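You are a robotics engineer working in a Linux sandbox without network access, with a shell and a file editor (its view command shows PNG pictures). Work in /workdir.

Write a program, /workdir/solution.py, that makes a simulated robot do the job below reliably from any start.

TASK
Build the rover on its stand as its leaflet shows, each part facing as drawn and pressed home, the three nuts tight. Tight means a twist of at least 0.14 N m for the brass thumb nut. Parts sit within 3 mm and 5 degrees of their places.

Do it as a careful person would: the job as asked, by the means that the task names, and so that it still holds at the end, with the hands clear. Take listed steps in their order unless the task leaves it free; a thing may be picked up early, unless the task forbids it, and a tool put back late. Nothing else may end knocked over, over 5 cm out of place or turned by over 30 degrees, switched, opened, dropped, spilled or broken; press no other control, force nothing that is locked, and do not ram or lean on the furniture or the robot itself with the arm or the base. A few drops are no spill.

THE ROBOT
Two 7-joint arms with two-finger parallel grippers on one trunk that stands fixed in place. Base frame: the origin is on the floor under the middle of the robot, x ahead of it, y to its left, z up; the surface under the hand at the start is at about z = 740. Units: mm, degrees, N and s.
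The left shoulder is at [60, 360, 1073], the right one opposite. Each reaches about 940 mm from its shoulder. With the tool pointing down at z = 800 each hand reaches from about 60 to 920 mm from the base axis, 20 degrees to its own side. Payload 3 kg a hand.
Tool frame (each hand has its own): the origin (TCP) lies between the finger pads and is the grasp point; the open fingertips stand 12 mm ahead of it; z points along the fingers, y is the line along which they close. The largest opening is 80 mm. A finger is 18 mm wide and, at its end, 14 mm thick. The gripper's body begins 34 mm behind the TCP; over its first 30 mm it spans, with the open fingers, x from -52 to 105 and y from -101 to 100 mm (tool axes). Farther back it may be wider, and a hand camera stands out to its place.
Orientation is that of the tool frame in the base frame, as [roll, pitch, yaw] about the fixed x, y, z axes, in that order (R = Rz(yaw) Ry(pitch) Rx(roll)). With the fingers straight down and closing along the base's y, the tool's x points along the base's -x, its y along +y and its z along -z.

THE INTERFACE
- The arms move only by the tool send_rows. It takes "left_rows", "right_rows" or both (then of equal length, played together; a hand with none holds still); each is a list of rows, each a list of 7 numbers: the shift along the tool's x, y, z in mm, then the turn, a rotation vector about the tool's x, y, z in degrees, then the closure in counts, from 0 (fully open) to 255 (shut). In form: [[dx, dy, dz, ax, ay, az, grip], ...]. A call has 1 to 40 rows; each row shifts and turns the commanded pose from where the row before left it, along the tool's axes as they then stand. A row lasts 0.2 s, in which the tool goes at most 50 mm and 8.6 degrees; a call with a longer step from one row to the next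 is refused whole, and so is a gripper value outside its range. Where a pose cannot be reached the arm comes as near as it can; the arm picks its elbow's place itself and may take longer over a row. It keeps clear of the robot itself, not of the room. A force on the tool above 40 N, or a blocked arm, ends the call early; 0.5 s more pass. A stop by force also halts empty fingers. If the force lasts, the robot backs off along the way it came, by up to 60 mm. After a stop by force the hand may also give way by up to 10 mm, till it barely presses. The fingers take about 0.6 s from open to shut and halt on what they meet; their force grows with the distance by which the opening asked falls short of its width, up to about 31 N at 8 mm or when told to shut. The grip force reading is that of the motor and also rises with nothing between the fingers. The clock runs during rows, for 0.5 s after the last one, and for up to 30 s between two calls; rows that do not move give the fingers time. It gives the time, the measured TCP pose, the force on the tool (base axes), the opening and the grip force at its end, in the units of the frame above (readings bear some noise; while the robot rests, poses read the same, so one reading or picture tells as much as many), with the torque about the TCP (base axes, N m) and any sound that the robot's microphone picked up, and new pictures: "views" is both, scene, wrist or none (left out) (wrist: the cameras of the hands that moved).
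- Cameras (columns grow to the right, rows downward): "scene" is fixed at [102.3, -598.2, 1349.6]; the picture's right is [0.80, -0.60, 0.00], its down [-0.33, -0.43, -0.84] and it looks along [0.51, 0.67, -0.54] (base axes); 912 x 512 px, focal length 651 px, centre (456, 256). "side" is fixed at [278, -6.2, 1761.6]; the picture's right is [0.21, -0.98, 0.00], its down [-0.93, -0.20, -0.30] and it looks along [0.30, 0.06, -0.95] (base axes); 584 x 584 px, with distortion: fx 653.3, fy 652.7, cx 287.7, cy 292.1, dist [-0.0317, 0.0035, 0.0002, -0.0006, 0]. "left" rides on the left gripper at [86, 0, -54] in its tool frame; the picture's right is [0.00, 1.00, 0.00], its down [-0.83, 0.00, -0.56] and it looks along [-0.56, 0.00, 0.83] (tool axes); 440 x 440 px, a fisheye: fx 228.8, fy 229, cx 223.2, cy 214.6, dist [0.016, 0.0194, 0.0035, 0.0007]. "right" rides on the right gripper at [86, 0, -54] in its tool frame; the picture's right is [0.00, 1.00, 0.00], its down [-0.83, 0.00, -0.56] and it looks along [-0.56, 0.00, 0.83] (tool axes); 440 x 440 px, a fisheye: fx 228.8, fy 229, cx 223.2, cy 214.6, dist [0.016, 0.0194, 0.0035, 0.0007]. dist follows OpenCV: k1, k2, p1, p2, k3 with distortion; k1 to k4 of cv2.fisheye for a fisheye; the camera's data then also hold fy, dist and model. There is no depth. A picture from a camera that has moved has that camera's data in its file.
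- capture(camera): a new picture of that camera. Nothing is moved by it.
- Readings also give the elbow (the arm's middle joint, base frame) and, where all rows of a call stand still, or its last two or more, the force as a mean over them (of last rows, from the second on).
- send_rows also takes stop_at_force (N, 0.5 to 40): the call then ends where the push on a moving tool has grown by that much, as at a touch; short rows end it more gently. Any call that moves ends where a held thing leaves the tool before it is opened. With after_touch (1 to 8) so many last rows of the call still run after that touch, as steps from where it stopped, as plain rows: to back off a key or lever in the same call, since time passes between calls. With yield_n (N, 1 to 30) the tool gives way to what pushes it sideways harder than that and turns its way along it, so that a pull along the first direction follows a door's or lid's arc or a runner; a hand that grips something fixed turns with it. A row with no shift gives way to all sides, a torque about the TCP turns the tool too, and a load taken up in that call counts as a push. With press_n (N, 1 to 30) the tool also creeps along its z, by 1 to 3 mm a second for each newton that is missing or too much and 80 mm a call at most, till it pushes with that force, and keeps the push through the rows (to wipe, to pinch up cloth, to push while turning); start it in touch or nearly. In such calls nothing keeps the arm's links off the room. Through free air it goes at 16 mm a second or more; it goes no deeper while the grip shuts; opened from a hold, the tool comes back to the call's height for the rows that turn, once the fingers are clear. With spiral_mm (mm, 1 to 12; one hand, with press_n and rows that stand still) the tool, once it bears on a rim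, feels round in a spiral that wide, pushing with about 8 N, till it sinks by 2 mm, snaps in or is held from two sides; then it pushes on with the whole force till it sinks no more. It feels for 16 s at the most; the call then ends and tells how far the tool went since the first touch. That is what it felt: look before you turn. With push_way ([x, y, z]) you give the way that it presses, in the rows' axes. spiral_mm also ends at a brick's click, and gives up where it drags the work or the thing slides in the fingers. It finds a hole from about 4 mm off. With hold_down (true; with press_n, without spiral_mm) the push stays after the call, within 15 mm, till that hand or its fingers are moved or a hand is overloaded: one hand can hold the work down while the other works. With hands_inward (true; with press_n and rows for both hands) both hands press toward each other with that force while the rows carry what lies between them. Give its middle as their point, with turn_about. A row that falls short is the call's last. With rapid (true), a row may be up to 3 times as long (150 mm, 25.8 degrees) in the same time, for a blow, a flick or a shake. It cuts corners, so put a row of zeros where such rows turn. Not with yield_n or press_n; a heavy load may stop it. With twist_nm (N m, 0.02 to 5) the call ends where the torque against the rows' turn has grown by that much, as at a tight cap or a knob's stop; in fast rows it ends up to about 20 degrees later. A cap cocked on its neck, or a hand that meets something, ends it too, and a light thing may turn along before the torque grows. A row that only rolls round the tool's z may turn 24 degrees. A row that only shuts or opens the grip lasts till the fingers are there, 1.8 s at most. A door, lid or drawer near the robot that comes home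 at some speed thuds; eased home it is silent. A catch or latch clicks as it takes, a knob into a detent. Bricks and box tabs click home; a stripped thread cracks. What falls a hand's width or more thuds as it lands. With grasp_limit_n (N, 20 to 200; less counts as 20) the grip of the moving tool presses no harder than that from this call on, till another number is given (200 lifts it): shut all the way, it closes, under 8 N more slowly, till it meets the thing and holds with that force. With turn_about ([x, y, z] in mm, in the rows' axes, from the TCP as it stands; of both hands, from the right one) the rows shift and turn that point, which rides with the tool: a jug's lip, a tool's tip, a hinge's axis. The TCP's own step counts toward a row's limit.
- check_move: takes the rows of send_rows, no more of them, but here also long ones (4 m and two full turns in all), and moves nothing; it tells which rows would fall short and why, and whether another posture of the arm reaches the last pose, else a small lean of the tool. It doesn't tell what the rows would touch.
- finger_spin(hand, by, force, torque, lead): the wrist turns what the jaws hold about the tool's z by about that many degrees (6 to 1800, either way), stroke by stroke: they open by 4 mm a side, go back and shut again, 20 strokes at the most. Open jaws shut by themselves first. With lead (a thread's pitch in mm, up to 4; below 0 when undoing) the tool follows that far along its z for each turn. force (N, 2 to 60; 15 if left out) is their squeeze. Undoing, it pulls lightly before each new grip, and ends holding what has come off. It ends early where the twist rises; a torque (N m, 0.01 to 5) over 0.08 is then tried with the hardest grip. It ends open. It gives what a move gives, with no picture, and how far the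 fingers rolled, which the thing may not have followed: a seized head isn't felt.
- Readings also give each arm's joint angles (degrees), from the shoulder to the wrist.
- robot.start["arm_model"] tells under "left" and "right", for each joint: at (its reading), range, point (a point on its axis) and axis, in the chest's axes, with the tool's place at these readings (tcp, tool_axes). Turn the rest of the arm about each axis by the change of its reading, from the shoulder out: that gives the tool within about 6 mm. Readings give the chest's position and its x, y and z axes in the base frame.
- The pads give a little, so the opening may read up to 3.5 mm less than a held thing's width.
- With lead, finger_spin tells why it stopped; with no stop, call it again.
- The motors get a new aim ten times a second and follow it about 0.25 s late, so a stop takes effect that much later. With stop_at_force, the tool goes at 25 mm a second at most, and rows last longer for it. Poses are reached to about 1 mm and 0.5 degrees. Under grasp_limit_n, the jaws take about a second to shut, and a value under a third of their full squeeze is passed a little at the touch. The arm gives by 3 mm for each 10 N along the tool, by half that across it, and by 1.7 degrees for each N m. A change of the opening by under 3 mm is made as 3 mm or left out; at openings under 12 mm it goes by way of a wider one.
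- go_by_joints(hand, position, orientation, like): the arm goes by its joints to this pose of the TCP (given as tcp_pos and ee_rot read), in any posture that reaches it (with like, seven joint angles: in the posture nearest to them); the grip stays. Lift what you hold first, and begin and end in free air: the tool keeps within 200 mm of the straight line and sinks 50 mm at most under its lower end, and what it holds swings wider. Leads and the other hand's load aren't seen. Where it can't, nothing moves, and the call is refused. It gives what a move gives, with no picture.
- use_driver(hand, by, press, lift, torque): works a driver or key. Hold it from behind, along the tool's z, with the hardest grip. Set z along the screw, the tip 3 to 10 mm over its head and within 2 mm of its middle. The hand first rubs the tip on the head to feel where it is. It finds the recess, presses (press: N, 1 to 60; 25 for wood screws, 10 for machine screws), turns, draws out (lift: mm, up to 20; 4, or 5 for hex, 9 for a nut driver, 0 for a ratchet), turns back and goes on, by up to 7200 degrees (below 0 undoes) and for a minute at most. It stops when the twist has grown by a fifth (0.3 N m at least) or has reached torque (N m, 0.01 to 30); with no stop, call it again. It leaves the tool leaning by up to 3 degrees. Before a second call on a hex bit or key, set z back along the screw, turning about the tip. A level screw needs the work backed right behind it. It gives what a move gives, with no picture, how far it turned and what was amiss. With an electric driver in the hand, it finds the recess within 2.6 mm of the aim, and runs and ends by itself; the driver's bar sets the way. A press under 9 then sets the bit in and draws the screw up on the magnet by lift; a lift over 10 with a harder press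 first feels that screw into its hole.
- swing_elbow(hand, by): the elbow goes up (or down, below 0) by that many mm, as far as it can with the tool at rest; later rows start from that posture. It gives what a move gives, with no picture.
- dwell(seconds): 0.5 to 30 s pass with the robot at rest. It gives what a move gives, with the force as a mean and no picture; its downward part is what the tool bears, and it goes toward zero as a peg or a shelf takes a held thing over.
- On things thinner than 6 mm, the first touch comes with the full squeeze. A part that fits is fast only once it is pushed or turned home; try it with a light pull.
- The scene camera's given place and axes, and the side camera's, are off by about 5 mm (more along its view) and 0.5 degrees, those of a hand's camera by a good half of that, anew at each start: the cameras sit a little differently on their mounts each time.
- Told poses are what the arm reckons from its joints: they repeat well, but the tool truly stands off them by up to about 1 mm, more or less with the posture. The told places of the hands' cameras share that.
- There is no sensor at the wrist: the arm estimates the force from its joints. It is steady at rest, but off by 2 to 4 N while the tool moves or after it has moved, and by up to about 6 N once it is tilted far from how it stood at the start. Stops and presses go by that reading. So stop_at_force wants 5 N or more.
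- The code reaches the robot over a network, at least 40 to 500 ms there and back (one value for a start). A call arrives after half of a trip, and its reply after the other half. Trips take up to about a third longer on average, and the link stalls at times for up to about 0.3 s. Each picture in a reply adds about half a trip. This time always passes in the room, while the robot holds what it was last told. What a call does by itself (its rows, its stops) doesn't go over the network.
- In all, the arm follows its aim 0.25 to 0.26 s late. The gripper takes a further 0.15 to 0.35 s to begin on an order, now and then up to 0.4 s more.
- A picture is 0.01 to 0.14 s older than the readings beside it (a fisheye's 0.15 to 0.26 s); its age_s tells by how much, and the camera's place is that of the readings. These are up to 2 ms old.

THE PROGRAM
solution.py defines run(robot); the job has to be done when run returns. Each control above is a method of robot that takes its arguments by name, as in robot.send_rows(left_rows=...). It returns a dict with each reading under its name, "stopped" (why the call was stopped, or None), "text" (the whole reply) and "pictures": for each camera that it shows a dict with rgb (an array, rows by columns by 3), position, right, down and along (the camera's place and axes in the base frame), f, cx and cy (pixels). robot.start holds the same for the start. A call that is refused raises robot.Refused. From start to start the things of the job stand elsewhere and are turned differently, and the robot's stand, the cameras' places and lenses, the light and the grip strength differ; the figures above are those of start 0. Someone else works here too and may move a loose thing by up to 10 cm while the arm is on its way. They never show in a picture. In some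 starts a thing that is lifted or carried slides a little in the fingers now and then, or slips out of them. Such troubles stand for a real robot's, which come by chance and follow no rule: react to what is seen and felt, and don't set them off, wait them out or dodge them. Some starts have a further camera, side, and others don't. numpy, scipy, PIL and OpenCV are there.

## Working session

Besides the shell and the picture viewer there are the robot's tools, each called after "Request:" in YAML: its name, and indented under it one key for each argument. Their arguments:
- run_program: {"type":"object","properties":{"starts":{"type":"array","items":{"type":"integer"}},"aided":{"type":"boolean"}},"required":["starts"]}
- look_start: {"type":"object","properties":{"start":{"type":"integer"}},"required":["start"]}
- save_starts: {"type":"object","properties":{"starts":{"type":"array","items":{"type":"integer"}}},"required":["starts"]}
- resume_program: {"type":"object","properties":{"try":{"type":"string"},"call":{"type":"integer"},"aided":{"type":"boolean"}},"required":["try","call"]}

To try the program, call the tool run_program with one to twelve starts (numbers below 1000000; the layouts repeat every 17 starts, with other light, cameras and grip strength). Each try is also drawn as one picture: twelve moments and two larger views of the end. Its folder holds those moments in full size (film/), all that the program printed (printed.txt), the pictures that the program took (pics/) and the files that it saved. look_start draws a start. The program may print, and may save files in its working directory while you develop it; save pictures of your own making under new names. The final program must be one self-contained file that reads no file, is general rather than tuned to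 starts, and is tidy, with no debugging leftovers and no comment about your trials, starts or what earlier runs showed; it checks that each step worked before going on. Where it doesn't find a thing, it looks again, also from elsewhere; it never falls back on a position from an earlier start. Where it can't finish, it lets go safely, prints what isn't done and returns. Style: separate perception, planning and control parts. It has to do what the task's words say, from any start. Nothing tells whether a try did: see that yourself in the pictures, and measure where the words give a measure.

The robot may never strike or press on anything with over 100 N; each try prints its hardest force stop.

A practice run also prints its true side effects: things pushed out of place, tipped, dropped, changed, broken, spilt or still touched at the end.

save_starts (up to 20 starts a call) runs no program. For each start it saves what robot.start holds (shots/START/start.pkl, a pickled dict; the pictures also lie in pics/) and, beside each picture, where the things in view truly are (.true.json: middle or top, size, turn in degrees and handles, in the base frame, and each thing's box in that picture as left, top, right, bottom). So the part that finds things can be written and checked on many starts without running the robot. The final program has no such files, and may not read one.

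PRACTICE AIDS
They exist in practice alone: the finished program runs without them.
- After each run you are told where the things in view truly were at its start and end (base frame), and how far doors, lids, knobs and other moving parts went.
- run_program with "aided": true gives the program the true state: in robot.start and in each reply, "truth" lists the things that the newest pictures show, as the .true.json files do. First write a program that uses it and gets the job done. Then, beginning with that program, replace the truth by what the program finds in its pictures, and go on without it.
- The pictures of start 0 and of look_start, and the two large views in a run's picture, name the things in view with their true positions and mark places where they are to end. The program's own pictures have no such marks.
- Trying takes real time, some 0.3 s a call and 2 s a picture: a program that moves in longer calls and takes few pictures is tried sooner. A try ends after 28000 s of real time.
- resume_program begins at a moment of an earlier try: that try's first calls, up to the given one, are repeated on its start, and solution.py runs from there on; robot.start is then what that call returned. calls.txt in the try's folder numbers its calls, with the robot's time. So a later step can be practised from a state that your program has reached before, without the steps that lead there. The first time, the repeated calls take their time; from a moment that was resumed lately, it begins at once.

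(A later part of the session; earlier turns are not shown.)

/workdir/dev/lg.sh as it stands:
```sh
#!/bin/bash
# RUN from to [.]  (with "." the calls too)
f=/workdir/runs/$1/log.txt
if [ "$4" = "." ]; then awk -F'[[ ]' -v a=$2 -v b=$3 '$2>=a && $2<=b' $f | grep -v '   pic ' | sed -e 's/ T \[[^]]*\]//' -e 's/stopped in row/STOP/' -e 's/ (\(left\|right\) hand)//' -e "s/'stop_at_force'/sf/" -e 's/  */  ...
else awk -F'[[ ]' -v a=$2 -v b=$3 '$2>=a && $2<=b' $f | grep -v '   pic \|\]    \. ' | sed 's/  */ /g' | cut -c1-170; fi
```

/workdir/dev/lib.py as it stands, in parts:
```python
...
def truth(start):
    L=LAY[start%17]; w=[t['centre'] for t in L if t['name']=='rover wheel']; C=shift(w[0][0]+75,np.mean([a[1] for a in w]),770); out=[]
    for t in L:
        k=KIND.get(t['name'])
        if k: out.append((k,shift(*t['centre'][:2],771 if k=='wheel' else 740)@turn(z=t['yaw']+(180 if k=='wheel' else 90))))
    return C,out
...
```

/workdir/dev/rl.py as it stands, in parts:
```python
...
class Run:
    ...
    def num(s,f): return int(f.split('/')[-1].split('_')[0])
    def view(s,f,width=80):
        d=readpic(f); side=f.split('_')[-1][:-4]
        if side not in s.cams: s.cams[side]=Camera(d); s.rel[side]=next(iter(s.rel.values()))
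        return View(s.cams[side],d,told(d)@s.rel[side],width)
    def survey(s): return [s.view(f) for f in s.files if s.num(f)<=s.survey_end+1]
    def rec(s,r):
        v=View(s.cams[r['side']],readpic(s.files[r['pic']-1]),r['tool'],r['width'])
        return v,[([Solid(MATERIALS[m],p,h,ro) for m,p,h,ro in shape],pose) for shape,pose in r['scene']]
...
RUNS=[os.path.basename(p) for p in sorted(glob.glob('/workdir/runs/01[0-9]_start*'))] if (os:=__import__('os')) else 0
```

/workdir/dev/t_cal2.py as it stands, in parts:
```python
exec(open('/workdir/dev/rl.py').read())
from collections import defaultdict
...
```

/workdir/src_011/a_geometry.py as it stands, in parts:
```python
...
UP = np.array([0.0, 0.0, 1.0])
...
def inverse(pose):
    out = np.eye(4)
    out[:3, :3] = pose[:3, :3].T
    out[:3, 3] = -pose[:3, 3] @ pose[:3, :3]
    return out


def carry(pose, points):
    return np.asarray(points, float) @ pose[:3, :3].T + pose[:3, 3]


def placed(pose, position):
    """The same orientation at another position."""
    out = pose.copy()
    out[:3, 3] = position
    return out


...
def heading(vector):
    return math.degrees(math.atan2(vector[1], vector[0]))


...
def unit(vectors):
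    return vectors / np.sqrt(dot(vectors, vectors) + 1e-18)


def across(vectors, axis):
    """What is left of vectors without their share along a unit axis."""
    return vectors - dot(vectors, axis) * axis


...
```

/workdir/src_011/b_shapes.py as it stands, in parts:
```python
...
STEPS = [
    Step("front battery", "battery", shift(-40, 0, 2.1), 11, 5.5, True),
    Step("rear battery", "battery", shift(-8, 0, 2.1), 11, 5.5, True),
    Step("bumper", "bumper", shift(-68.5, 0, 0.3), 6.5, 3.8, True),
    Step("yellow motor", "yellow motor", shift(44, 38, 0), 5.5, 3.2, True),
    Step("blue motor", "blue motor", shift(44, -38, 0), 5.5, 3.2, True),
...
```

```bash
cd /workdir; dev/lg.sh 011_start108 0 48 . 150 | head -60; ls runs/011_start108/pics | head -30 | tr '\n' ' '
```

```text
[1 t=3] . r n=9 [ 368.9 -499.7 1009.5] yaw=165 err=1.2/0.5 w=79.9 F [-0.1 2.1 2.4] q [-11 -34 -14 160 -9 53 -2] 
[2 t=4] . l n=4 [ 709.6 74. 1023.3] yaw=156 err=0.3/0.2 w=79.9 F [-1.5 -0.1 1.8] q [18 40 9 66 -6 84 3] 
[3 t=5] . l n=1 [ 709.5 73.5 1022.9] yaw=156 err=0.5/0.1 w=79.9 F [0.3 0.1 0.9] q [18 40 9 66 -6 84 3] 
[4 t=5] chassis [(np.float64(0.81), array([679.1, -67.5, 770. ])), (np.float64(0.45), array([943. , 300.5, 770. ])), (np.float64(0.42), array([939.7, 
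[5 t=8] . l n=2 [ 680.7 16.1 1027.7] yaw=151 err=1.4/0.3 w=79.9 F [1.1 3. 3.1] q [21 34 11 76 -7 74 4] 
[6 t=9] . l n=2 [ 679.4 15.6 1028.1] yaw=151 err=0.6/0.2 w=79.9 F [2.2 0.1 2.1] q [21 34 11 76 -7 74 4] 
[7 t=10] . l n=1 [ 679.4 15.6 1028. ] yaw=151 err=0.7/0.2 w=79.9 F [2.2 0.2 2.2] q [21 34 11 76 -7 74 4] 
[9 t=12] . l n=4 [767.6 113.1 928.5] yaw=161 err=0.6/0.2 w=79.9 F [1.6 1.5 1. ] q [15 48 7 67 -6 69 3] 
[10 t=13] . l n=1 [767.3 112.8 928.6] yaw=161 err=0.2/0.3 w=79.9 F [1.5 1.5 1.3] q [15 48 7 67 -6 69 3] 
[12 t=15] . l n=4 [599.3 69.9 918.5] yaw=152 err=0.3/0.2 w=79.9 F [ 0.4 -0.5 1.8] q [19 30 11 98 -6 68 4] 
[13 t=16] . l n=1 [599.6 70.1 918.2] yaw=152 err=0.3/0.2 w=79.9 F [0.9 0. 1. ] q [19 30 11 98 -6 68 4] 
[15 t=19] . l n=13 [668.2 -83.5 884.3] yaw=55 err=0.9/0.5 w=79.9 F [0.1 1.8 2.1] q [ 19 52 26 71 -23 62 -78] 
[16 t=20] . l n=1 [667.8 -83.9 884.5] yaw=55 err=0.5/0.3 w=79.9 F [0.4 1.2 1.5] q [ 19 52 26 71 -23 62 -78] 
[18 t=23] . l n=12 [695. -78.6 884.6] yaw=146 err=0.7/0.2 w=79.9 F [0.9 1.7 0.9] q [28 54 10 63 -9 63 4] 
[19 t=24] . l n=1 [695.2 -78.6 884.9] yaw=145 err=0.4/0.2 w=79.9 F [0.5 0.7 1.2] q [28 54 10 63 -9 63 4] 
[21 t=28] . l n=12 [711.8 -19.3 871.1] yaw=-124 err=0.4/0.3 w=79.9 F [-0.2 0.9 2.7] q [23 53 4 67 18 64 73] 
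[22 t=28] . l n=1 [711.8 -19.3 870.8] yaw=-125 err=0.6/0.2 w=79.9 F [0.1 0.7 2.4] q [23 53 4 67 18 64 73] 
[24 t=32] . l n=15 [ 370. 499.7 1009.8] yaw=-165 err=0.4/0.2 w=79.9 F [ 0.8 -0.5 2.8] q [ -8 -35 -17 160 -12 54 0] 
[25 t=36] . r n=12 [ 711. -147.8 1022.8] yaw=-162 err=0.8/0.0 w=79.9 F [-0.5 1.1 -0.2] q [13 33 7 77 -4 79 2] 
[26 t=37] . r n=1 [ 710.9 -148. 1023. ] yaw=-162 err=0.8/0.1 w=79.9 F [-0.4 0.9 -0.2] q [13 33 7 77 -4 79 2] 
[28 t=38] . r n=4 [ 787.6 -250.7 924.7] yaw=-172 err=0.8/0.4 w=79.9 F [0.5 2.6 0. ] q [ 7 50 3 63 -2 76 1] 
[29 t=39] . r n=1 [ 787.9 -250.5 924.2] yaw=-172 err=0.5/0.3 w=79.9 F [-2. 1.6 0.9] q [ 7 50 3 63 -2 76 1] 
[31 t=41] . r n=5 [ 605.3 -221. 918.1] yaw=-166 err=0.6/0.4 w=79.9 F [-0.4 1.5 0.5] q [ 9 21 6 111 -2 63 2] 
[32 t=42] . r n=1 [ 605.2 -220.9 918.1] yaw=-166 err=0.6/0.2 w=79.9 F [-1.4 1.6 1. ] q [ 9 21 6 111 -2 63 2] 
[34 t=46] . r n=13 [670.5 -49.2 885. ] yaw=-64 err=0.2/0.3 w=79.9 F [ 0.2 -0.1 1.8] q [ 8 38 22 94 -18 51 -78] 
[35 t=47] . r n=1 [670.3 -49.4 884.8] yaw=-65 err=0.3/0.2 w=79.9 F [-0.3 -0.7 1.8] q [ 8 38 22 94 -18 51 -78] 
[37 t=50] . r n=12 [697.1 -59.3 884.7] yaw=-155 err=0.5/0.4 w=79.9 F [-0.9 0.6 1.1] q [20 40 6 89 -5 52 3] 
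[38 t=51] . r n=1 [697.1 -59.3 885. ] yaw=-155 err=0.4/0.1 w=79.9 F [-1. 0.5 0.8] q [20 40 6 89 -5 52 3] 
[40 t=54] . r n=12 [ 703.7 -120.2 870.9] yaw=115 err=0.4/0.3 w=79.9 F [-0.5 0.7 1.4] q [17 40 0 91 25 55 66] 
[41 t=55] . r n=1 [ 703.9 -120.3 871. ] yaw=115 err=0.3/0.2 w=79.9 F [-0.1 1.2 1.1] q [17 40 0 91 25 55 66] 
[42 t=55] chassis [680.6 -69.5 770. 0. -0. -0.3] stand [680.1 -69.6 770. -0. 0. -0.3] [array([ 1.7, 2.1, -3. , 0. , -0.3, -0.2]), array([-0.2, 2.8, 2.
[42 t=55] stock deck [(0.88, [743.0, 200.0], -50)]
[42 t=55] stock bumper [(0.86, [558.0, 15.0], -88)]
[42 t=55] stock yellow motor [(0.86, [600.0, 244.0], -103), (0.48, [448.0, 25.0], -44), (0.48, [823.0, 238.0], -177)]
[42 t=55] stock blue motor [(0.89, [485.0, -283.0], 66)]
[42 t=55] stock wheel [(0.91, [606.0, -235.0], 0), (0.9, [607.0, 96.0], 0), (0.35, [429.0, 20.0], -9)]
[42 t=55] stock battery [(0.95, [526.0, 78.0], -24), (0.91, [544.0, 232.0], -27)]
[42 t=55] stock sensor [(0.85, [685.0, 58.0], -142)]
[42 t=55] stock radio [(0.82, [715.0, -361.0], -62)]
[42 t=55] stock driver [(0.84, [694.0, -198.0], 175)]
[42 t=55] stock nut [(0.97, [725.0, -262.0], 6), (0.97, [464.0, 8.0], -3), (0.95, [903.0, -362.0], 4), (0.63, [693.0, 239.0], -22), (0.59, [832.0, 240
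[42 t=55] stock sleeve [(0.8, [609.0, -167.0], -7), (0.79, [536.0, -214.0], -15), (0.77, [802.0, 18.0], 7), (0.73, [421.0, -319.0], 12), (0.67, [449.0
[42 t=55] ===== front battery
[42 t=55] take battery [525.7 78.3 740. ] right cost 3.2 tilt 0 skew 0 width 14.0 pick 1.0 open 30 place 1.2 [562. 32. 0. -22.] [587. 45. 4. -66.]
[43 t=81] . r n=17 [525.7 78. 818.2] yaw=-114 err=0.5/0.1 w=30.6 F [0.9 1.5 0.1] q [ 29 37 15 106 -14 38 -13] 
[44 t=82] . r n=1 [526. 78. 817.4] yaw=-114 err=0.6/0.1 w=30.6 F [1.1 1.7 1. ] q [ 29 37 15 106 -14 38 -13] 
[45 t=83] . r n=1 [526. 78. 817.5] yaw=-114 err=0.5/0.1 w=30.6 F [1.1 1.7 0.6] q [ 29 37 15 106 -14 38 -13] 
[46 t=83] confirm battery 0.96 [ 0.2 -0.4 0.2]
[47 t=86] . r n=12 {sf: 7} [526. 77.5 758.1] yaw=-114 err=0.6/0.1 w=30.6 F [-1.1 1.4 2.2] q [ 31 44 13 104 -16 33 -12] 
[48 t=87] . r n=1 [525.5 77.5 757.6] yaw=-114 err=0.4/0.1 w=30.6 F [0.2 0.2 2.9] q [ 31 44 13 104 -16 33 -12] 
000_left.json 000_left.png 000_right.json 000_right.png 000_scene.json 000_scene.png 000_side.json 000_side.png 005_left.json 005_left.png 010_left.json 010_left.png 013_left.json 013_left.png 017_left.json 017_left.png 020_left.json 020_left.png 024_left.json 024_left.png 028_left.json 028_left.png 033_right.json 033_right.png 036_right.json 036_right.png 040_right.json 040_right.png 044_right.json 044_right.png 
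```

```bash
cd /workdir; python3 - <<'EOF'
s=open('dev/rl.py').read()
s=s.replace("return [s.view(f) for f in s.files if s.num(f)<=s.survey_end+1]","return [s.view(f) for f in s.files[:len([1 for l in s.text.split('] chassis [')[0:2] for m in re.findall(r'\\. [lr] n=1 ',l)]) if 0 else s.count()]]")
s=s.replace("[:len([1 for l in s.text.split('] chassis [')[0:2] for m in re.findall(r'\\. [lr] n=1 ',l)]) if 0 else s.count()]","[:s.count()]")
s=s.replace("    def rec(s,r):","    def count(s): return s.survey_end-len({int(m) for m in re.findall(r'\\[(\\d+) t=\\d+\\]    \\. ',s.text) if int(m)<=s.survey_end})\n    def rec(s,r):")
open('dev/rl.py','w').write(s)
EOF
export OMP_NUM_THREADS=1; python3 dev/t_cal2.py -7 "(0.6,0,0.5)" 0 2 > /tmp/a.txt & python3 dev/t_cal2.py 99 "(0.6,0,0.5)" 0 2 > /tmp/b.txt; wait; head -16 /tmp/a.txt; echo; head -16 /tmp/b.txt
```

```text
start0 r 8 [ 4.7 -1.8  0.2  0.1  0.2  0.1] [ 2.2 -1.2 -0.7  0.2  0.2  1.1] far [-0.5 -3.3] near [-1.8 -3.1] 1
start0 l 8 [-0.6 -1.4  1.6 -0.2 -0.4  0.1] [-0.3 -1.2  1.6 -0.2 -0.9  0.6] far [-0.2 -0. ] near [0.3 0.6] 1
start7 r 9 [ 0.8 -1.6 -1.4 -0.  -0.2 -0. ] [ 1.2 -2.4 -0.4 -0.1 -0.2 -0. ] far [-0.1  1.6] near [1.2 2. ] 1
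start7 l 9 [-0.7  0.4  0.8 -0.   0.  -0.1] [-0.8  0.5  1.1  0.   0.  -0. ] far [9. 9.] near [9. 9.] 0
start103 l 9 [ 2.6  0.1  1.1 -0.3 -0.2 -0.1] [ 1.5 -0.3  3.2 -0.3 -0.1 -0.1] far [-0.2 -0.1] near [-0.4  0.1] 4
start103 r 9 [2.1 0.6 0.5 0.  0.6 0. ] [ 1.9 -0.   2.4 -0.   0.6  0.1] far [ 0.9 -0.2] near [ 0.2 -0.2] 4
start105 r 9 [ 0.5  0.8 -3.3  0.   0.3 -0.2] [ 0.6 -0.5 -0.5 -0.1  0.2 -0.2] far [ 1.2 -0.6] near [ 1.3 -0.5] 2
start105 l 9 [ 0.7  2.5  0.4 -0.2  0.2 -0.2] [ 0.2  1.4  3.3 -0.3  0.3 -0.1] far [ 1.7 -0.7] near [ 2.  -0.8] 2
start108 r 8 [-0.2  2.8  2.9  0.1  0.1  0.3] [ 0.6  1.6  5.8 -0.1  0.1  0. ] far [ 0.8 -0.1] near [ 1.5 -0.1] 6
start108 l 8 [ 1.7  2.1 -3.   0.  -0.3 -0.2] [ 1.3 -0.2  0.3 -0.2 -0.  -0.3] far [ 1.5 -0.6] near [ 1.9 -0.8] 4
start110 l 8 [-1.5 -0.9  1.6  0.2  0.   0.4] [-1.4 -1.4  2.8  0.1  0.1  0.3] far [0.1 0.2] near [-0.1  0.4] 5
start110 r 8 [ 1.3  3.6 -5.3  0.   0.1  0.1] [ 0.3  0.5 -0.1 -0.4  0.3 -0.1] far [2.6 0. ] near [ 1.2 -0.1] 4
start112 l 9 [-0.2 -0.2  1.8  0.1 -0.2 -0.1] [-1.  -0.8  3.9  0.1 -0.  -0.3] far [ 0.5 -0.3] near [ 0.4 -0.1] 5
start112 r 9 [ 2.2  3.9 -4.3  0.2  0.   0.2] [ 2.   0.3  0.3 -0.4  0.2 -0.2] far [3.3 0.4] near [2.1 0.4] 3
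start114 r 8 [ 1.5 -3.5  1.7  0.   0.3 -0.3] [ 0.9 -1.5 -2.   0.1  0.5  0.1] far [-2.5 -0.2] near [-3.9 -0.3] 4
start114 l 8 [-2.9 -1.4 -4.5 -0.5  0.3 -0.4] [-3.3 -2.4 -2.6 -0.6  0.3 -0. ] far [1.6 0.3] near [3.2 0.1] 1

start0 r 8 [ 4.7 -1.8  0.2  0.1  0.2  0.1] [ 4.7 -1.8  0.2  0.1  0.2  0.1] far [-0.2 -0.9] near [-0.9 -0.4] 1
start0 l 8 [-0.6 -1.4  1.6 -0.2 -0.4  0.1] [-0.6 -1.4  1.6 -0.2 -0.4  0.1] far [0.2 1. ] near [0.6 1.3] 1
start7 r 9 [ 0.8 -1.6 -1.4 -0.  -0.2 -0. ] [ 0.8 -1.6 -1.5 -0.  -0.2  0. ] far [-0.8  1.4] near [-0.4  1.6] 1
start7 l 9 [-0.7  0.4  0.8 -0.   0.  -0.1] [-0.7  0.4  1.   0.  -0.  -0.1] far [9. 9.] near [9. 9.] 0
start103 l 9 [ 2.6  0.1  1.1 -0.3 -0.2 -0.1] [ 2.4  0.1  2.  -0.2 -0.1  0.1] far [-0.5  0.7] near [-1.2  0.8] 4
start103 r 9 [2.1 0.6 0.5 0.  0.6 0. ] [2.3 0.6 0.8 0.  0.5 0.1] far [ 0.3 -0.1] near [-1. -0.] 4
start105 r 9 [ 0.5  0.8 -3.3  0.   0.3 -0.2] [ 0.6  0.8 -3.4  0.   0.2 -0.1] far [ 0.1 -0.6] near [-1.2 -0.5] 2
start105 l 9 [ 0.7  2.5  0.4 -0.2  0.2 -0.2] [ 0.7  2.5  0.7 -0.2  0.2 -0.1] far [ 0.8 -0.5] near [-0.1 -0.6] 2
start108 r 8 [-0.2  2.8  2.9  0.1  0.1  0.3] [-0.1  2.7  3.2  0.   0.   0.3] far [-0.2 -0.9] near [-0.9 -0.9] 6
start108 l 8 [ 1.7  2.1 -3.   0.  -0.3 -0.2] [ 1.7  1.9 -2.6  0.  -0.3 -0.2] far [ 0.  -0.8] near [ 0.  -0.8] 4
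start110 l 8 [-1.5 -0.9  1.6  0.2  0.   0.4] [-1.5 -0.9  1.6  0.2  0.   0.4] far [-0.2 -0.1] near [-1.1  0.1] 5
start110 r 8 [ 1.3  3.6 -5.3  0.   0.1  0.1] [ 1.3  3.6 -5.3  0.   0.1  0.1] far [0.2 0.5] near [-1.   0.3] 4
start112 l 9 [-0.2 -0.2  1.8  0.1 -0.2 -0.1] [-0.3 -0.2  2.4  0.2 -0.2 -0.1] far [0. 0.] near [-1.1  0.2] 5
start112 r 9 [ 2.2  3.9 -4.3  0.2  0.   0.2] [ 2.1  3.9 -4.2  0.2  0.   0.2] far [0.9 0. ] near [-1.5 -0.3] 3
start114 r 8 [ 1.5 -3.5  1.7  0.   0.3 -0.3] [ 1.5 -3.5  1.7  0.   0.3 -0.3] far [-0.2  0.1] near [-0.8  0.3] 4
start114 l 8 [-2.9 -1.4 -4.5 -0.5  0.3 -0.4] [-2.9 -1.4 -4.5 -0.5  0.3 -0.4] far [0.6 0.6] near [0.8 0.7] 1
```

```bash
cd /workdir; cp src_011/d_fit.py src/d_fit.py; cat runs/01[01]_*/log.txt | grep -v 103 | awk '/\] +felt /{k=$0; sub(/.*felt /,"",k); sub(/ [-0-9.]+$/,"",k); f[k]++} /\] +spiral /{k=$0; sub(/.*spiral /,"",k); sub(/ [-0-9.]+ lateral.*/,"",k); s[k]++} END{for(k in f) print k, f[k], s[k]+0}' | sort; grep -h "\] *spiral" $(ls runs/01[01]_*/log.txt | grep -v 103) | sed 's/  */ /g' | cut -c1-100 | sort -k4,5 | head -70
```

```text
blue motor 17 9
bumper 27 26
deck 9 2
driver module 5 4
front battery 15 9
left nut 7 1
left sleeve 13 4
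left wheel 5 1
radio module 6 6
rear battery 15 10
rear nut 28 20
rear sleeve 14 10
right nut 6 1
right sleeve 10 4
right wheel 5 4
sensor 10 9
yellow motor 14 9
[189 t=302] spiral blue motor 0.13 lateral [-1.5 0.6 0.1] True
[200 t=310] spiral blue motor 0.31 lateral [-2.8 -0.4 0.3]
[207 t=363] spiral blue motor 0.02 lateral [ 1.8 -1. 0. ] True
[218 t=352] spiral blue motor 3.04 lateral [1.6 0.4 3. ] False
[226 t=326] spiral blue motor 1.40 lateral [2.9 0.4 1.4]
[275 t=495] spiral blue motor 3.72 lateral [ 0. -1.6 3.7] False
[284 t=523] spiral blue motor 5.82 lateral [-11.1 -1.3 5.8] False
[293 t=547] spiral blue motor 5.42 lateral [-11. -3.6 5.4] False
[323 t=600] spiral blue motor 1.33 lateral [-0.3 -1. 1.3] False
[118 t=187] spiral bumper -0.21 lateral [ 2.8 0.2 -0.2]
[146 t=231] spiral bumper -0.33 lateral [ 3.8 1.4 -0.3]
[182 t=353] spiral bumper 0.01 lateral [-1.4 -0.2 0. ] True
[127 t=219] spiral bumper 0.80 lateral [-3.4 0.2 0.8] False
[122 t=191] spiral bumper 0.93 lateral [-0.4 -0.6 0.9] False
[179 t=304] spiral bumper 0.98 lateral [ 1.8 -1.7 1. ] False
[127 t=199] spiral bumper 1.02 lateral [-2.9 -0.4 1. ] False
[146 t=230] spiral bumper 1.03 lateral [-2.8 0.3 1. ] False
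[137 t=217] spiral bumper 1.06 lateral [ 1.6 -0.2 1.1] False
[181 t=301] spiral bumper 1.11 lateral [-1.1 -0.6 1.1] False
[164 t=307] spiral bumper 1.13 lateral [-3.9 -0.3 1.1] False
[142 t=250] spiral bumper 1.23 lateral [ 2.4 -0.3 1.2] False
[125 t=190] spiral bumper 1.34 lateral [-2.5 -0.7 1.3] False
[397 t=681] spiral bumper 10.09 lateral [-7.2 -0.9 10.1]
[406 t=705] spiral bumper 10.38 lateral [-2.1 7.8 10.4]
[390 t=658] spiral bumper 10.62 lateral [-2.5 11.3 10.6]
[233 t=388] spiral bumper 11.88 lateral [ 1.3 -0.9 11.9]
[251 t=421] spiral bumper 4.15 lateral [ 4.5 -0.6 4.2]
[180 t=308] spiral bumper 6.55 lateral [ 1.4 -1. 6.5]
[173 t=294] spiral bumper 6.86 lateral [-1.8 -0.4 6.9]
[242 t=402] spiral bumper 7.51 lateral [3.1 1.4 7.5]
[290 t=495] spiral bumper 7.99 lateral [-2.7 1.7 8. ]
[164 t=280] spiral bumper 8.00 lateral [-2.1 0.5 8. ]
[353 t=600] spiral bumper 8.10 lateral [-2.5 -1.8 8.1]
[299 t=518] spiral bumper 8.38 lateral [-4.4 -1.3 8.4]
[281 t=469] spiral bumper 8.84 lateral [2.1 0. 8.8]
[322 t=490] spiral deck -0.17 lateral [-1. 0.4 -0.2] False
[350 t=577] spiral deck -0.40 lateral [-1.3 0.3 -0.4] False
[1002 t=1726] spiral driver module 1.53 lateral [ 1.5 -0.9 1.5] False
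[703 t=1125] spiral driver module 1.81 lateral [-0.1 -0.1 1.8]
[782 t=1147] spiral driver module 1.31 lateral [1.3 3. 1.3] False
[809 t=1274] spiral driver module 1.51 lateral [0.9 1.7 1.5] False
[61 t=98] spiral front battery -0.39 lateral [-0.7 0.4 -0.4]
[63 t=103] spiral front battery 2.63 lateral [-1.2 0.6 2.6] False
[69 t=137] spiral front battery 2.28 lateral [-1.7 -1.6 2.3] False
[70 t=132] spiral front battery 2.03 lateral [-0.8 -1.3 2. ] False
[71 t=123] spiral front battery 0.01 lateral [-1.3 -0.2 0. ] True
[74 t=120] spiral front battery 0.00 lateral [-1.7 0.5 0. ] True
[84 t=148] spiral front battery 0.20 lateral [-0.7 0.2 0.2] True
[91 t=189] spiral front battery -0.18 lateral [-1.3 -0.6 -0.2] True
[97 t=194] spiral front battery -0.76 lateral [-2.1 1. -0.8] True
[467 t=731] spiral left nut 7.59 lateral [-0.2 -1.6 7.6]
[259 t=391] spiral left sleeve -0.29 lateral [-0.6 -1.9 -0.3] False
[261 t=364] spiral left sleeve -0.10 lateral [ 0.3 2. -0.1] False
[268 t=445] spiral left sleeve -1.10 lateral [-2.1 -1.4 -1.1] False
[281 t=445] spiral left sleeve -0.08 lateral [-0.6 0.2 -0.1] False
[846 t=1254] spiral left wheel -2.60 lateral [-0.6 2.6 -0.9] False
[1042 t=1787] spiral radio module -0.41 lateral [-0.9 2.3 -0.4] True
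[730 t=1166] spiral radio module 5.16 lateral [0.7 0.6 5.2]
[739 t=1189] spiral radio module 1.24 lateral [ 0.9 -1.3 1.2]
[814 t=1194] spiral radio module 0.19 lateral [-0.1 1.1 0.2] True
[859 t=1356] spiral radio module 3.60 lateral [0.2 1.5 3.6] False
[876 t=1500] spiral radio module 3.65 lateral [1.3 1.3 3.7] False
[103 t=161] spiral rear battery 0.34 lateral [-1.1 -0.8 0.3] True
[108 t=193] spiral rear battery -0.37 lateral [ 0.4 0.1 -0.4] True
[114 t=175] spiral rear battery -0.46 lateral [-0.5 0.4 -0.5]
[118 t=190] spiral rear battery -0.47 lateral [-1.1 1.4 -0.5] True
[127 t=239] spiral rear battery 0.33 lateral [-0.5 0.9 0.3] True
[128 t=256] spiral rear battery 0.17 lateral [-1.3 2.4 0.2] True
[136 t=237] spiral rear battery 5.45 lateral [ 1.7 -2.1 5.5]
[143 t=239] spiral rear battery 0.49 lateral [-1.2 -1.8 0.5] True
```

```bash
cd /workdir; python3 - <<'EOF'
exec(open('/workdir/dev/rl.py').read())
for name in RUNS:
    r=Run(name); C,T=truth(r.start); out=[]
    for rec in r.R:
        if rec['label'] in('seat',):
            p=rec['scene'][1][1]; out.append((p[:2,3]-r.stand[:2,3]).round(1).tolist()+[round(heading(p[:3,0]),1)])
    print(name[4:],'stand-true',(r.stand[:2,3]-C[:2,3]).round(1),'ch',(r.chassis[:2,3]-r.stand[:2,3]).round(1),round(heading(r.chassis[:3,0]),1),out[::2])
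EOF
```

```text
start0 stand-true [-0.6  0.1] ch [0.4 0. ] -0.1 [[-2.8, 1.8, -0.9], [-0.7, -0.9, -0.2], [0.4, -0.6, -0.2]]
start4 stand-true [-1.9  0.4] ch [0.4 0. ] 0.0 [[0.8, -0.5, 0.1], [1.3, 0.8, -0.1], [1.3, 0.9, 0.3], [-0.0, -0.7, 0.0], [-0.1, 0.1, -0.3], [-0.0, -0.3, -0.1], [-0.8, -1.0, -0.3], [1.0, -0.1, -0.6], [0.9, 0.5, -0.1], [0.5, -0.9, 0.2]]
start7 stand-true [-1.8  0.5] ch [0.3 0. ] 0.0 [[-3.4, 2.7, -0.9]]
start102 stand-true [-1.7  0. ] ch [ 0.7 -0.1] 0.1 [[2.1, 0.4, 0.0], [0.8, -0.1, 0.2], [0.2, 0.3, -0.0], [0.9, -0.7, 0.0], [-0.0, -0.2, -0.0], [-0.6, 0.8, -0.4], [1.6, -1.0, -0.4], [0.7, 0.8, 0.2], [0.7, 1.4, -0.6], [0.7, 0.5, 0.2], [-0.9, -1.6, -0.0]]
start103 stand-true [-1.7 -0.8] ch [0.6 0.1] 0.0 [[2.2, -0.4, 0.4], [1.7, -0.9, -0.0], [-0.1, 0.1, -0.0], [1.1, -0.5, -0.1], [1.1, -0.3, -0.2]]
start104 stand-true [-1.2  0.1] ch [0.6 0. ] 0.0 [[1.1, -0.2, 0.2], [0.2, 0.6, 0.2], [0.4, -0.2, 0.0], [1.2, -0.1, -0.1], [1.2, -0.2, -0.2], [1.1, -0.5, -0.6], [0.8, -0.9, -0.6], [0.4, -0.8, -0.6], [1.9, -0.5, -0.9], [0.5, -0.1, -0.0]]
start105 stand-true [-1.5  0.5] ch [0.5 0. ] 0.1 [[1.8, 0.3, 0.1], [2.0, 0.4, 0.2], [1.0, -0.2, 0.2], [-0.1, -0.1, -0.1]]
start107 stand-true [-1.6  0.1] ch [ 0.9 -0.1] -0.2 [[2.7, -0.5, -0.1], [1.3, -0.4, -0.0], [1.5, 0.6, 0.2], [2.1, -1.0, -0.2]]
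start108 stand-true [-0.9  0.4] ch [0.5 0.1] -0.3 [[1.7, -0.2, -0.5], [1.2, -0.1, -0.7], [1.0, 0.3, 0.1], [0.1, 0.5, -0.4], [0.0, 0.3, -0.6], [0.2, -0.3, -1.0], [0.9, -0.5, -1.2]]
start109 stand-true [-1.   0.4] ch [0.5 0. ] -0.1 [[-0.8, 0.7, -0.0], [-0.6, -1.0, -0.2], [-1.5, -0.5, -0.5], [-0.9, -0.1, -0.2], [0.9, 0.4, 0.3], [0.3, -0.7, -0.5], [0.2, 0.7, 0.2], [0.3, -1.2, -0.7], [0.6, -1.0, -0.5], [-0.6, 0.6, -0.4], [0.8, 0.2, -0.6]]
start110 stand-true [-2.2  0.1] ch [ 0.6 -0.1] 0.0 [[2.3, -0.3, 0.0], [2.5, -0.5, 0.0], [-0.7, 1.2, -0.5], [0.8, -0.2, -0.0], [0.1, -1.3, -0.0], [-0.2, -0.4, -0.7], [0.5, -0.6, -0.6], [1.1, 0.2, -0.7], [0.6, -0.5, 0.2], [0.7, -1.2, -0.1]]
start111 stand-true [-1.6 -0.3] ch [0.7 0. ] 0.3 [[2.0, -0.4, 0.8], [1.1, 0.1, 0.5], [1.2, -0.9, 0.4], [0.6, -1.3, 0.4], [-0.1, -0.7, 0.8], [-1.0, -0.9, 0.3], [-0.4, -0.8, -0.3]]
start112 stand-true [-1.4 -0.3] ch [0.7 0. ] -0.2 [[2.0, 0.1, -0.2], [1.4, -0.1, -0.1], [1.5, 0.7, -0.1], [1.0, -0.6, -0.4], [1.0, 0.6, -0.1], [0.9, -0.6, -1.0], [1.1, -0.8, -0.9], [1.0, -0.0, -0.9], [1.8, -0.4, -0.9], [2.1, -0.3, -0.9], [1.0, 0.0, -0.2], [-0.5, -0.5, -0.9]]
start113 stand-true [-0.7 -0.4] ch [0.5 0.1] 0.0 [[0.6, -0.1, 0.1], [1.0, -0.3, -0.0], [-0.1, -0.7, -0.2], [0.2, -0.3, -0.1]]
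start114 stand-true [-1.4  1.1] ch [0.3 0. ] 0.2 [[0.9, 1.2, 0.3], [1.0, 0.1, 0.2], [0.2, 0.7, 0.3], [0.9, 0.6, 0.2]]
```

```bash
cd /workdir; cat > dev/t_res.py <<'EOF'
exec(open('/workdir/dev/rl.py').read())
from collections import defaultdict
K=defaultdict(list)
for name in RUNS:
    if name in('010_start0','010_start7'): continue
    r=Run(name); L=r.text.split('\n')
    calls={int(m[1]):(np.array(m[2].split(),float),float(m[3])) for m in re.finditer(r'\[(\d+) t=\d+\]    \. [lr] n=\d+ (?:\{.*?\})? ?\[([-\d. ]+)\].*? w=([\d.]+)',r.text)}
    for m in re.finditer(r'\[(\d+) t=\d+\] DONE (.*) True',r.text):
        end=int(m[1]); step=next(s for s in STEPS if s.name==m[2])
        R=[x for x in r.R if x['call']<=end]
        ci=max(i for i,x in enumerate(R) if x['label']=='confirm')
        far,near,hand=R[ci-1],R[ci],R[ci+1]; hov=[x for x in R[ci+2:] if x['label']=='hand'][-1]
        if far['label']!='confirm' or len(hov['scene'])<2: continue
        c=hov['call']+1
        while c not in calls or calls[c][1]<hov['width']+2.5: c+=1
        pos=calls[c][0]
        tool=placed(hov['tool'],pos); row=[]
        for est in (far,near):
            p=(inverse(hand['tool'])@est['scene'][0][1])[:3,3].copy()
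            if step.kind not in ('sensor','driver','radio','wheel'): p[1]=(inverse(hand['tool'])@hand['scene'][0][1])[1,3] if step.kind in('deck',) else 0
            else: p[1]=(inverse(hand['tool'])@hand['scene'][0][1])[1,3]
            for ch in (r.chassis,hov['scene'][1][1]):
                e=carry(tool,p)-(ch@step.seat)[:3,3]; e[2]=0
                row+=[e@unit(across(tool[:3,0],UP)),e@tool[:3,1]]
        K[step.kind].append(row)
print('far/survey far/hover near/survey near/hover')
for k,v in K.items(): v=np.array(v); print(f'{k:13}',len(v),np.median(v,0).round(1),(1.48*np.median(abs(v-np.median(v,0)),0)).round(1))
v=np.vstack([np.array(v) for k,v in K.items() if k!='wheel']); print(np.sqrt((np.minimum(v*v,9)).mean(0)))
EOF
python3 dev/t_res.py
```

```text
Traceback (most recent call last):
  File "/workdir/dev/t_res.py", line 9, in <module>
    end=int(m[1]); step=next(s for s in STEPS if s.name==m[2])
                        ~~~~^^^^^^^^^^^^^^^^^^^^^^^^^^^^^^^^^^
StopIteration
```

```bash
cd /workdir; sed -i 's/DONE (.\*) True/DONE (.*?) True/' dev/t_res.py; python3 dev/t_res.py
```

```text
far/survey far/hover near/survey near/hover
battery       26 [-0.3  0.3  0.1  0.5 -1.   0.3 -0.6  0.5] [0.6 0.7 0.6 1.1 0.4 0.7 0.5 1.1]
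bumper        13 [-1.1  0.1 -0.7  0.2 -2.3  0.1 -2.3  0.2] [0.8 0.4 0.8 0.7 0.5 0.4 1.1 0.7]
yellow motor  13 [-0.4  0.4  0.2 -0.5 -0.6  0.4  0.7 -0.5] [0.7 0.5 1.5 0.6 0.6 0.5 0.5 0.6]
blue motor    13 [-0.8  0.2  0.2 -0.3 -0.9  0.2  0.2 -0.3] [0.8 0.3 0.8 0.4 0.8 0.3 0.8 0.4]
sleeve        36 [ 0.6 -0.   0.7 -0.3 -0.3 -0.  -0.3 -0.3] [0.7 0.9 0.8 0.8 1.  0.9 0.9 0.8]
deck          9 [-0.   0.3  0.1  0.2 -0.5  0.3 -0.4  0.2] [0.4 0.8 0.4 0.5 0.6 0.8 0.5 0.5]
nut           21 [-0.6  1.6  0.5  1.2 -1.6  1.6 -0.8  1.2] [0.8 1.8 0.7 1.3 0.5 1.8 0.4 1.3]
sensor        6 [-0.8  1.  -0.5  0.6 -2.1  1.  -1.7  0.6] [0.5 0.4 1.4 1.4 1.  0.4 1.3 1.4]
driver        5 [-0.1 -0.   0.2  0.3 -1.6 -0.  -1.3  0.3] [1.4 0.1 1.6 1.  1.4 0.1 1.7 1. ]
radio         5 [-1.9 -0.3 -0.1 -0.6 -2.9 -0.3 -1.5 -0.6] [1.  0.3 1.  1.6 1.3 0.3 0.7 1.6]
wheel         10 [-1.1  0.4 -2.5 -0.1 -3.1  0.4 -4.2 -0.1] [0.4 1.2 0.4 3.  1.2 1.2 0.7 3. ]
[1.11 1.02 1.01 1.03 1.6  1.02 1.33 1.03]
```

```bash
cd /workdir; cat dev/t_out.py dev/t_stock.py dev/t_b2.py dev/t_slide.py dev/vw.py dev/mont.py
```

```text
exec(open('/workdir/dev/rl.py').read()); exec(open('/workdir/dev/x_edge.py').read())
from collections import defaultdict
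D=defaultdict(list)
for name in sys.argv[1:] or RUNS:
    r=Run(name); C,T=truth(r.start)
    for rec in r.R:
        if rec['label']!='confirm': continue
        v,scene=r.rec(rec); m=re.match(r'confirm (.*?) ([\d.]+) \[(.*)\]',r.line(rec['call'],'confirm'))
        o=outline(v,SHAPES[m[1]],scene[0][1],scene[1:]); p=scene[0][1][:2,3]
        d=min([length(p-q[:2,3]) for k,q in T if k==m[1]] or [0])
        D[m[1]].append((float(m[2]),o,d,name[9:],rec['call'],p.astype(int).tolist()))
for k,L in D.items():
    good=[x for x in L if x[2]<4]; a=np.array([x[:2] for x in good])
    print(k,len(good),'class',np.percentile(a[:,0],[0,5,50]),'edge',np.percentile(a[:,1],[0,3,10,50]))
    print('    low:',[(x[3],x[4],round(x[0],2),round(x[1],2)) for x in sorted(good,key=lambda x:x[1])[:4]])
    print('    other:',' '.join(f'{x[3]}/{x[4]}:{x[0]:.2f},{x[1]:.2f}' for x in L if x[2]>=4))
exec(open('/workdir/dev/lib.py').read())
def log(*a): pass
for st in [int(a) for a in sys.argv[1:]]:
    V,cams=load8(st); T=pickle.load(open(f'/workdir/dev/true8_{st}.pkl','rb')); t=time.time()
    V=[v for v in V if not v.label.startswith('close') and v.label!='cal3']; SS=[Sight(v) for v in V]
    g=None
    for s in SS:
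        if s.view.label=='over' and g is None: g=find_chassis(s,(700,0))
    W=Workplace(SS,[v for v in V if not v.label.startswith('survey')],g); W.take_stock(SS,W.stand[:3,3],380); o=[]
    for f in W.loose:
        m=[six(inverse(p)@f.pose) for kk,p in T if kk==f.kind and length(p[:3,3]-f.pose[:3,3])<20]
        if not m and f.kind!='bumper': o.append(f'FALSE {f.kind} {f.score:.2f} {carry(inverse(W.stand),f.pose[:3,3]).round()}')
        elif m and (length(m[0][:3])>2 or abs(m[0][5])*(ROUND.get(f.kind)!=2)>5 or f.kind=='wheel'): o.append(f'{f.kind} {f.score:.2f} {m[0][[0,1,5]].round(1)}')
    print(st,six(W.chassis)[[0,1,5]],len(W.loose),o,f'[{time.time()-t:.1f}s]')
exec(open('/workdir/dev/rl.py').read())
tiles=[]
for name in sys.argv[1:]:
    r=Run(name); S=[Sight(v) for v in r.survey()]; B=Bench(S,r.stand[:3,3]); g=grid(B.middle,520,740,2)
    tot=0;w=1e-3
    for s in S:
        px=s.view.pixel(g).astype(np.float32); c=cv2.remap(s.clear.astype(np.float32),px,None,1)[...,None]; tot=tot+cv2.remap(s.view.image*130/s.view.bench[1],px,None,1)*c; w=w+c
    im=(tot/w).clip(0,255).astype(np.uint8).copy()
    e=cv2.morphologyEx((B.leaflets>0).astype(np.uint8),cv2.MORPH_GRADIENT,np.ones((2,2)))>0; im[e]=(255,0,0)
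    e=cv2.morphologyEx((B.clutter>0).astype(np.uint8),cv2.MORPH_GRADIENT,np.ones((2,2)))>0; im[e]=(0,0,255)
    tiles.append(cv2.resize(im[100:480,40:480][::-1,::-1],None,fx=1.75,fy=1.75)); print(name,len(S))
while len(tiles)%2: tiles.append(tiles[0]*0)
cv2.imwrite('/workdir/pics/m.png',np.vstack([np.hstack(tiles[i:i+2]) for i in range(0,len(tiles),2)])[...,::-1])
exec(open('/workdir/dev/rl.py').read()); exec(open('/workdir/dev/x_edge.py').read())
for name in sys.argv[1:] or RUNS:
    r=Run(name); out=[]; first_=None; n=0; zs=[]
    for prev,rec in zip(r.R,r.R[1:]):
        if rec['label']!='hand': continue
        v,scene=r.rec(rec); m=re.match(r'in hand (.*?) ([\d.]+) \[(.*)\]',r.line(rec['call'],'in hand')); step=np.array(m[3].split(),float)
        if prev['label']=='confirm':
            fr=shift(z=7); first_=v,inverse(fr@nudge(step)@inverse(fr))@inverse(v.tool)@scene[0][1]; continue
        t=time.time(); s,sc,z,k=slide(first_[0],v,SHAPES[m[1]],first_[1]); n+=1
        if np.abs(s/(1,1,3)).max()>0.6 or sc<0.4: out.append(f"{rec['call']} {m[1]} {s.round(1).tolist()} {sc:.2f}/{z:.2f} n{k}")
        else: zs.append(z)
    print(name[4:],n,f'zero min {min(zs):.2f} med {np.median(zs):.2f} {time.time()-t:.1f}s |','; '.join(out),flush=True)
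"""python3 dev/vw.py RUN call[,call..] [full]: seen | drawn for kept views"""
import sys
sys.path.insert(0,'/workdir/dev')
from lib import *
def records(run):
    f=open(f'/workdir/runs/{run}/views.pkl','rb'); out=[]
    while True:
        try: out.append(pickle.load(f))
        except EOFError: return out
_cams={}
def view_of(run,r):
    fs=sorted((f for f in glob.glob(f'/workdir/runs/{run}/pics/*.png') if '/000_' not in f),key=lambda f:int(f.split('/')[-1].split('_')[0]))
    d=readpic(fs[r['pic']-1])
    cam=_cams.setdefault((run,r['side']),None) or Camera(d); _cams[(run,r['side'])]=cam
    cam.mount=r['mount']; cam.bench=r['bench']
    v=View(cam,d,r['tool'],r['width'])
    scene=[([Solid(MATERIALS[m],p,h,ro) for m,p,h,ro in shape],pose) for shape,pose in r['scene']]
    return v,scene
if __name__=='__main__':
    tiles=[]
    args=sys.argv[1:]; margin=25
    if args[-1].startswith('m'): margin=int(args.pop()[1:])
    for run,calls in zip(args[::2],args[1::2]):
        R=records(run)
        for c in map(int,calls.split(',')):
            r=[r for r in R if r['call']==c][0]
            v,scene=view_of(run,r)
            sc=v.in_camera(list(scene)+[v.fingers]); win=window_around(v.lens,sc[:1],margin)
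            cp=Comparison(v,Drawing(v.lens,sc,win,2),0); k=390/max(cp.seen.shape[:2])
            for im in (cp.seen,cp.drawn*(.4+.6*cp.weight[...,None])):
                t=np.zeros((390,390,3),np.uint8); im=cv2.resize((im*140/v.bench[1]).clip(0,255).astype(np.uint8),None,fx=k,fy=k,interpolation=cv2.INTER_CUBIC)[:390,:390]
                t[:im.shape[0],:im.shape[1]]=im; cv2.putText(t,f"{run[4:]} {c} {r['label']}",(4,14),0,.45,(255,255,0),1); tiles.append(t)
    while len(tiles)%4: tiles.append(np.zeros((390,390,3),np.uint8))
    cv2.imwrite('/workdir/pics/m.png',np.vstack([np.hstack(tiles[i:i+4]) for i in range(0,len(tiles),4)])[...,::-1])
import sys,cv2,numpy as np,os
def mont(ims,cols,out,labels=None):
    h=max(i.shape[0] for i in ims); w=max(i.shape[1] for i in ims)
    rows=(len(ims)+cols-1)//cols; g=np.zeros((rows*h,cols*w,3),np.uint8)
    for k,i in enumerate(ims):
        i=np.ascontiguousarray(i)
        if labels: cv2.putText(i,str(labels[k]),(3,14),0,.5,(255,0,255),1,cv2.LINE_AA)
        g[k//cols*h:k//cols*h+i.shape[0],k%cols*w:k%cols*w+i.shape[1]]=i
    cv2.imwrite(out,g[...,::-1])
if __name__=='__main__':
    cols=int(sys.argv[1]); sc=float(sys.argv[2]); fs=sys.argv[3:]
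    mont([cv2.resize(cv2.imread(f)[...,::-1],None,fx=sc,fy=sc,interpolation=cv2.INTER_CUBIC if sc>1 else cv2.INTER_AREA) for f in fs],cols,'/workdir/pics/m.png',[os.path.basename(f)[:-4] for f in fs])
```

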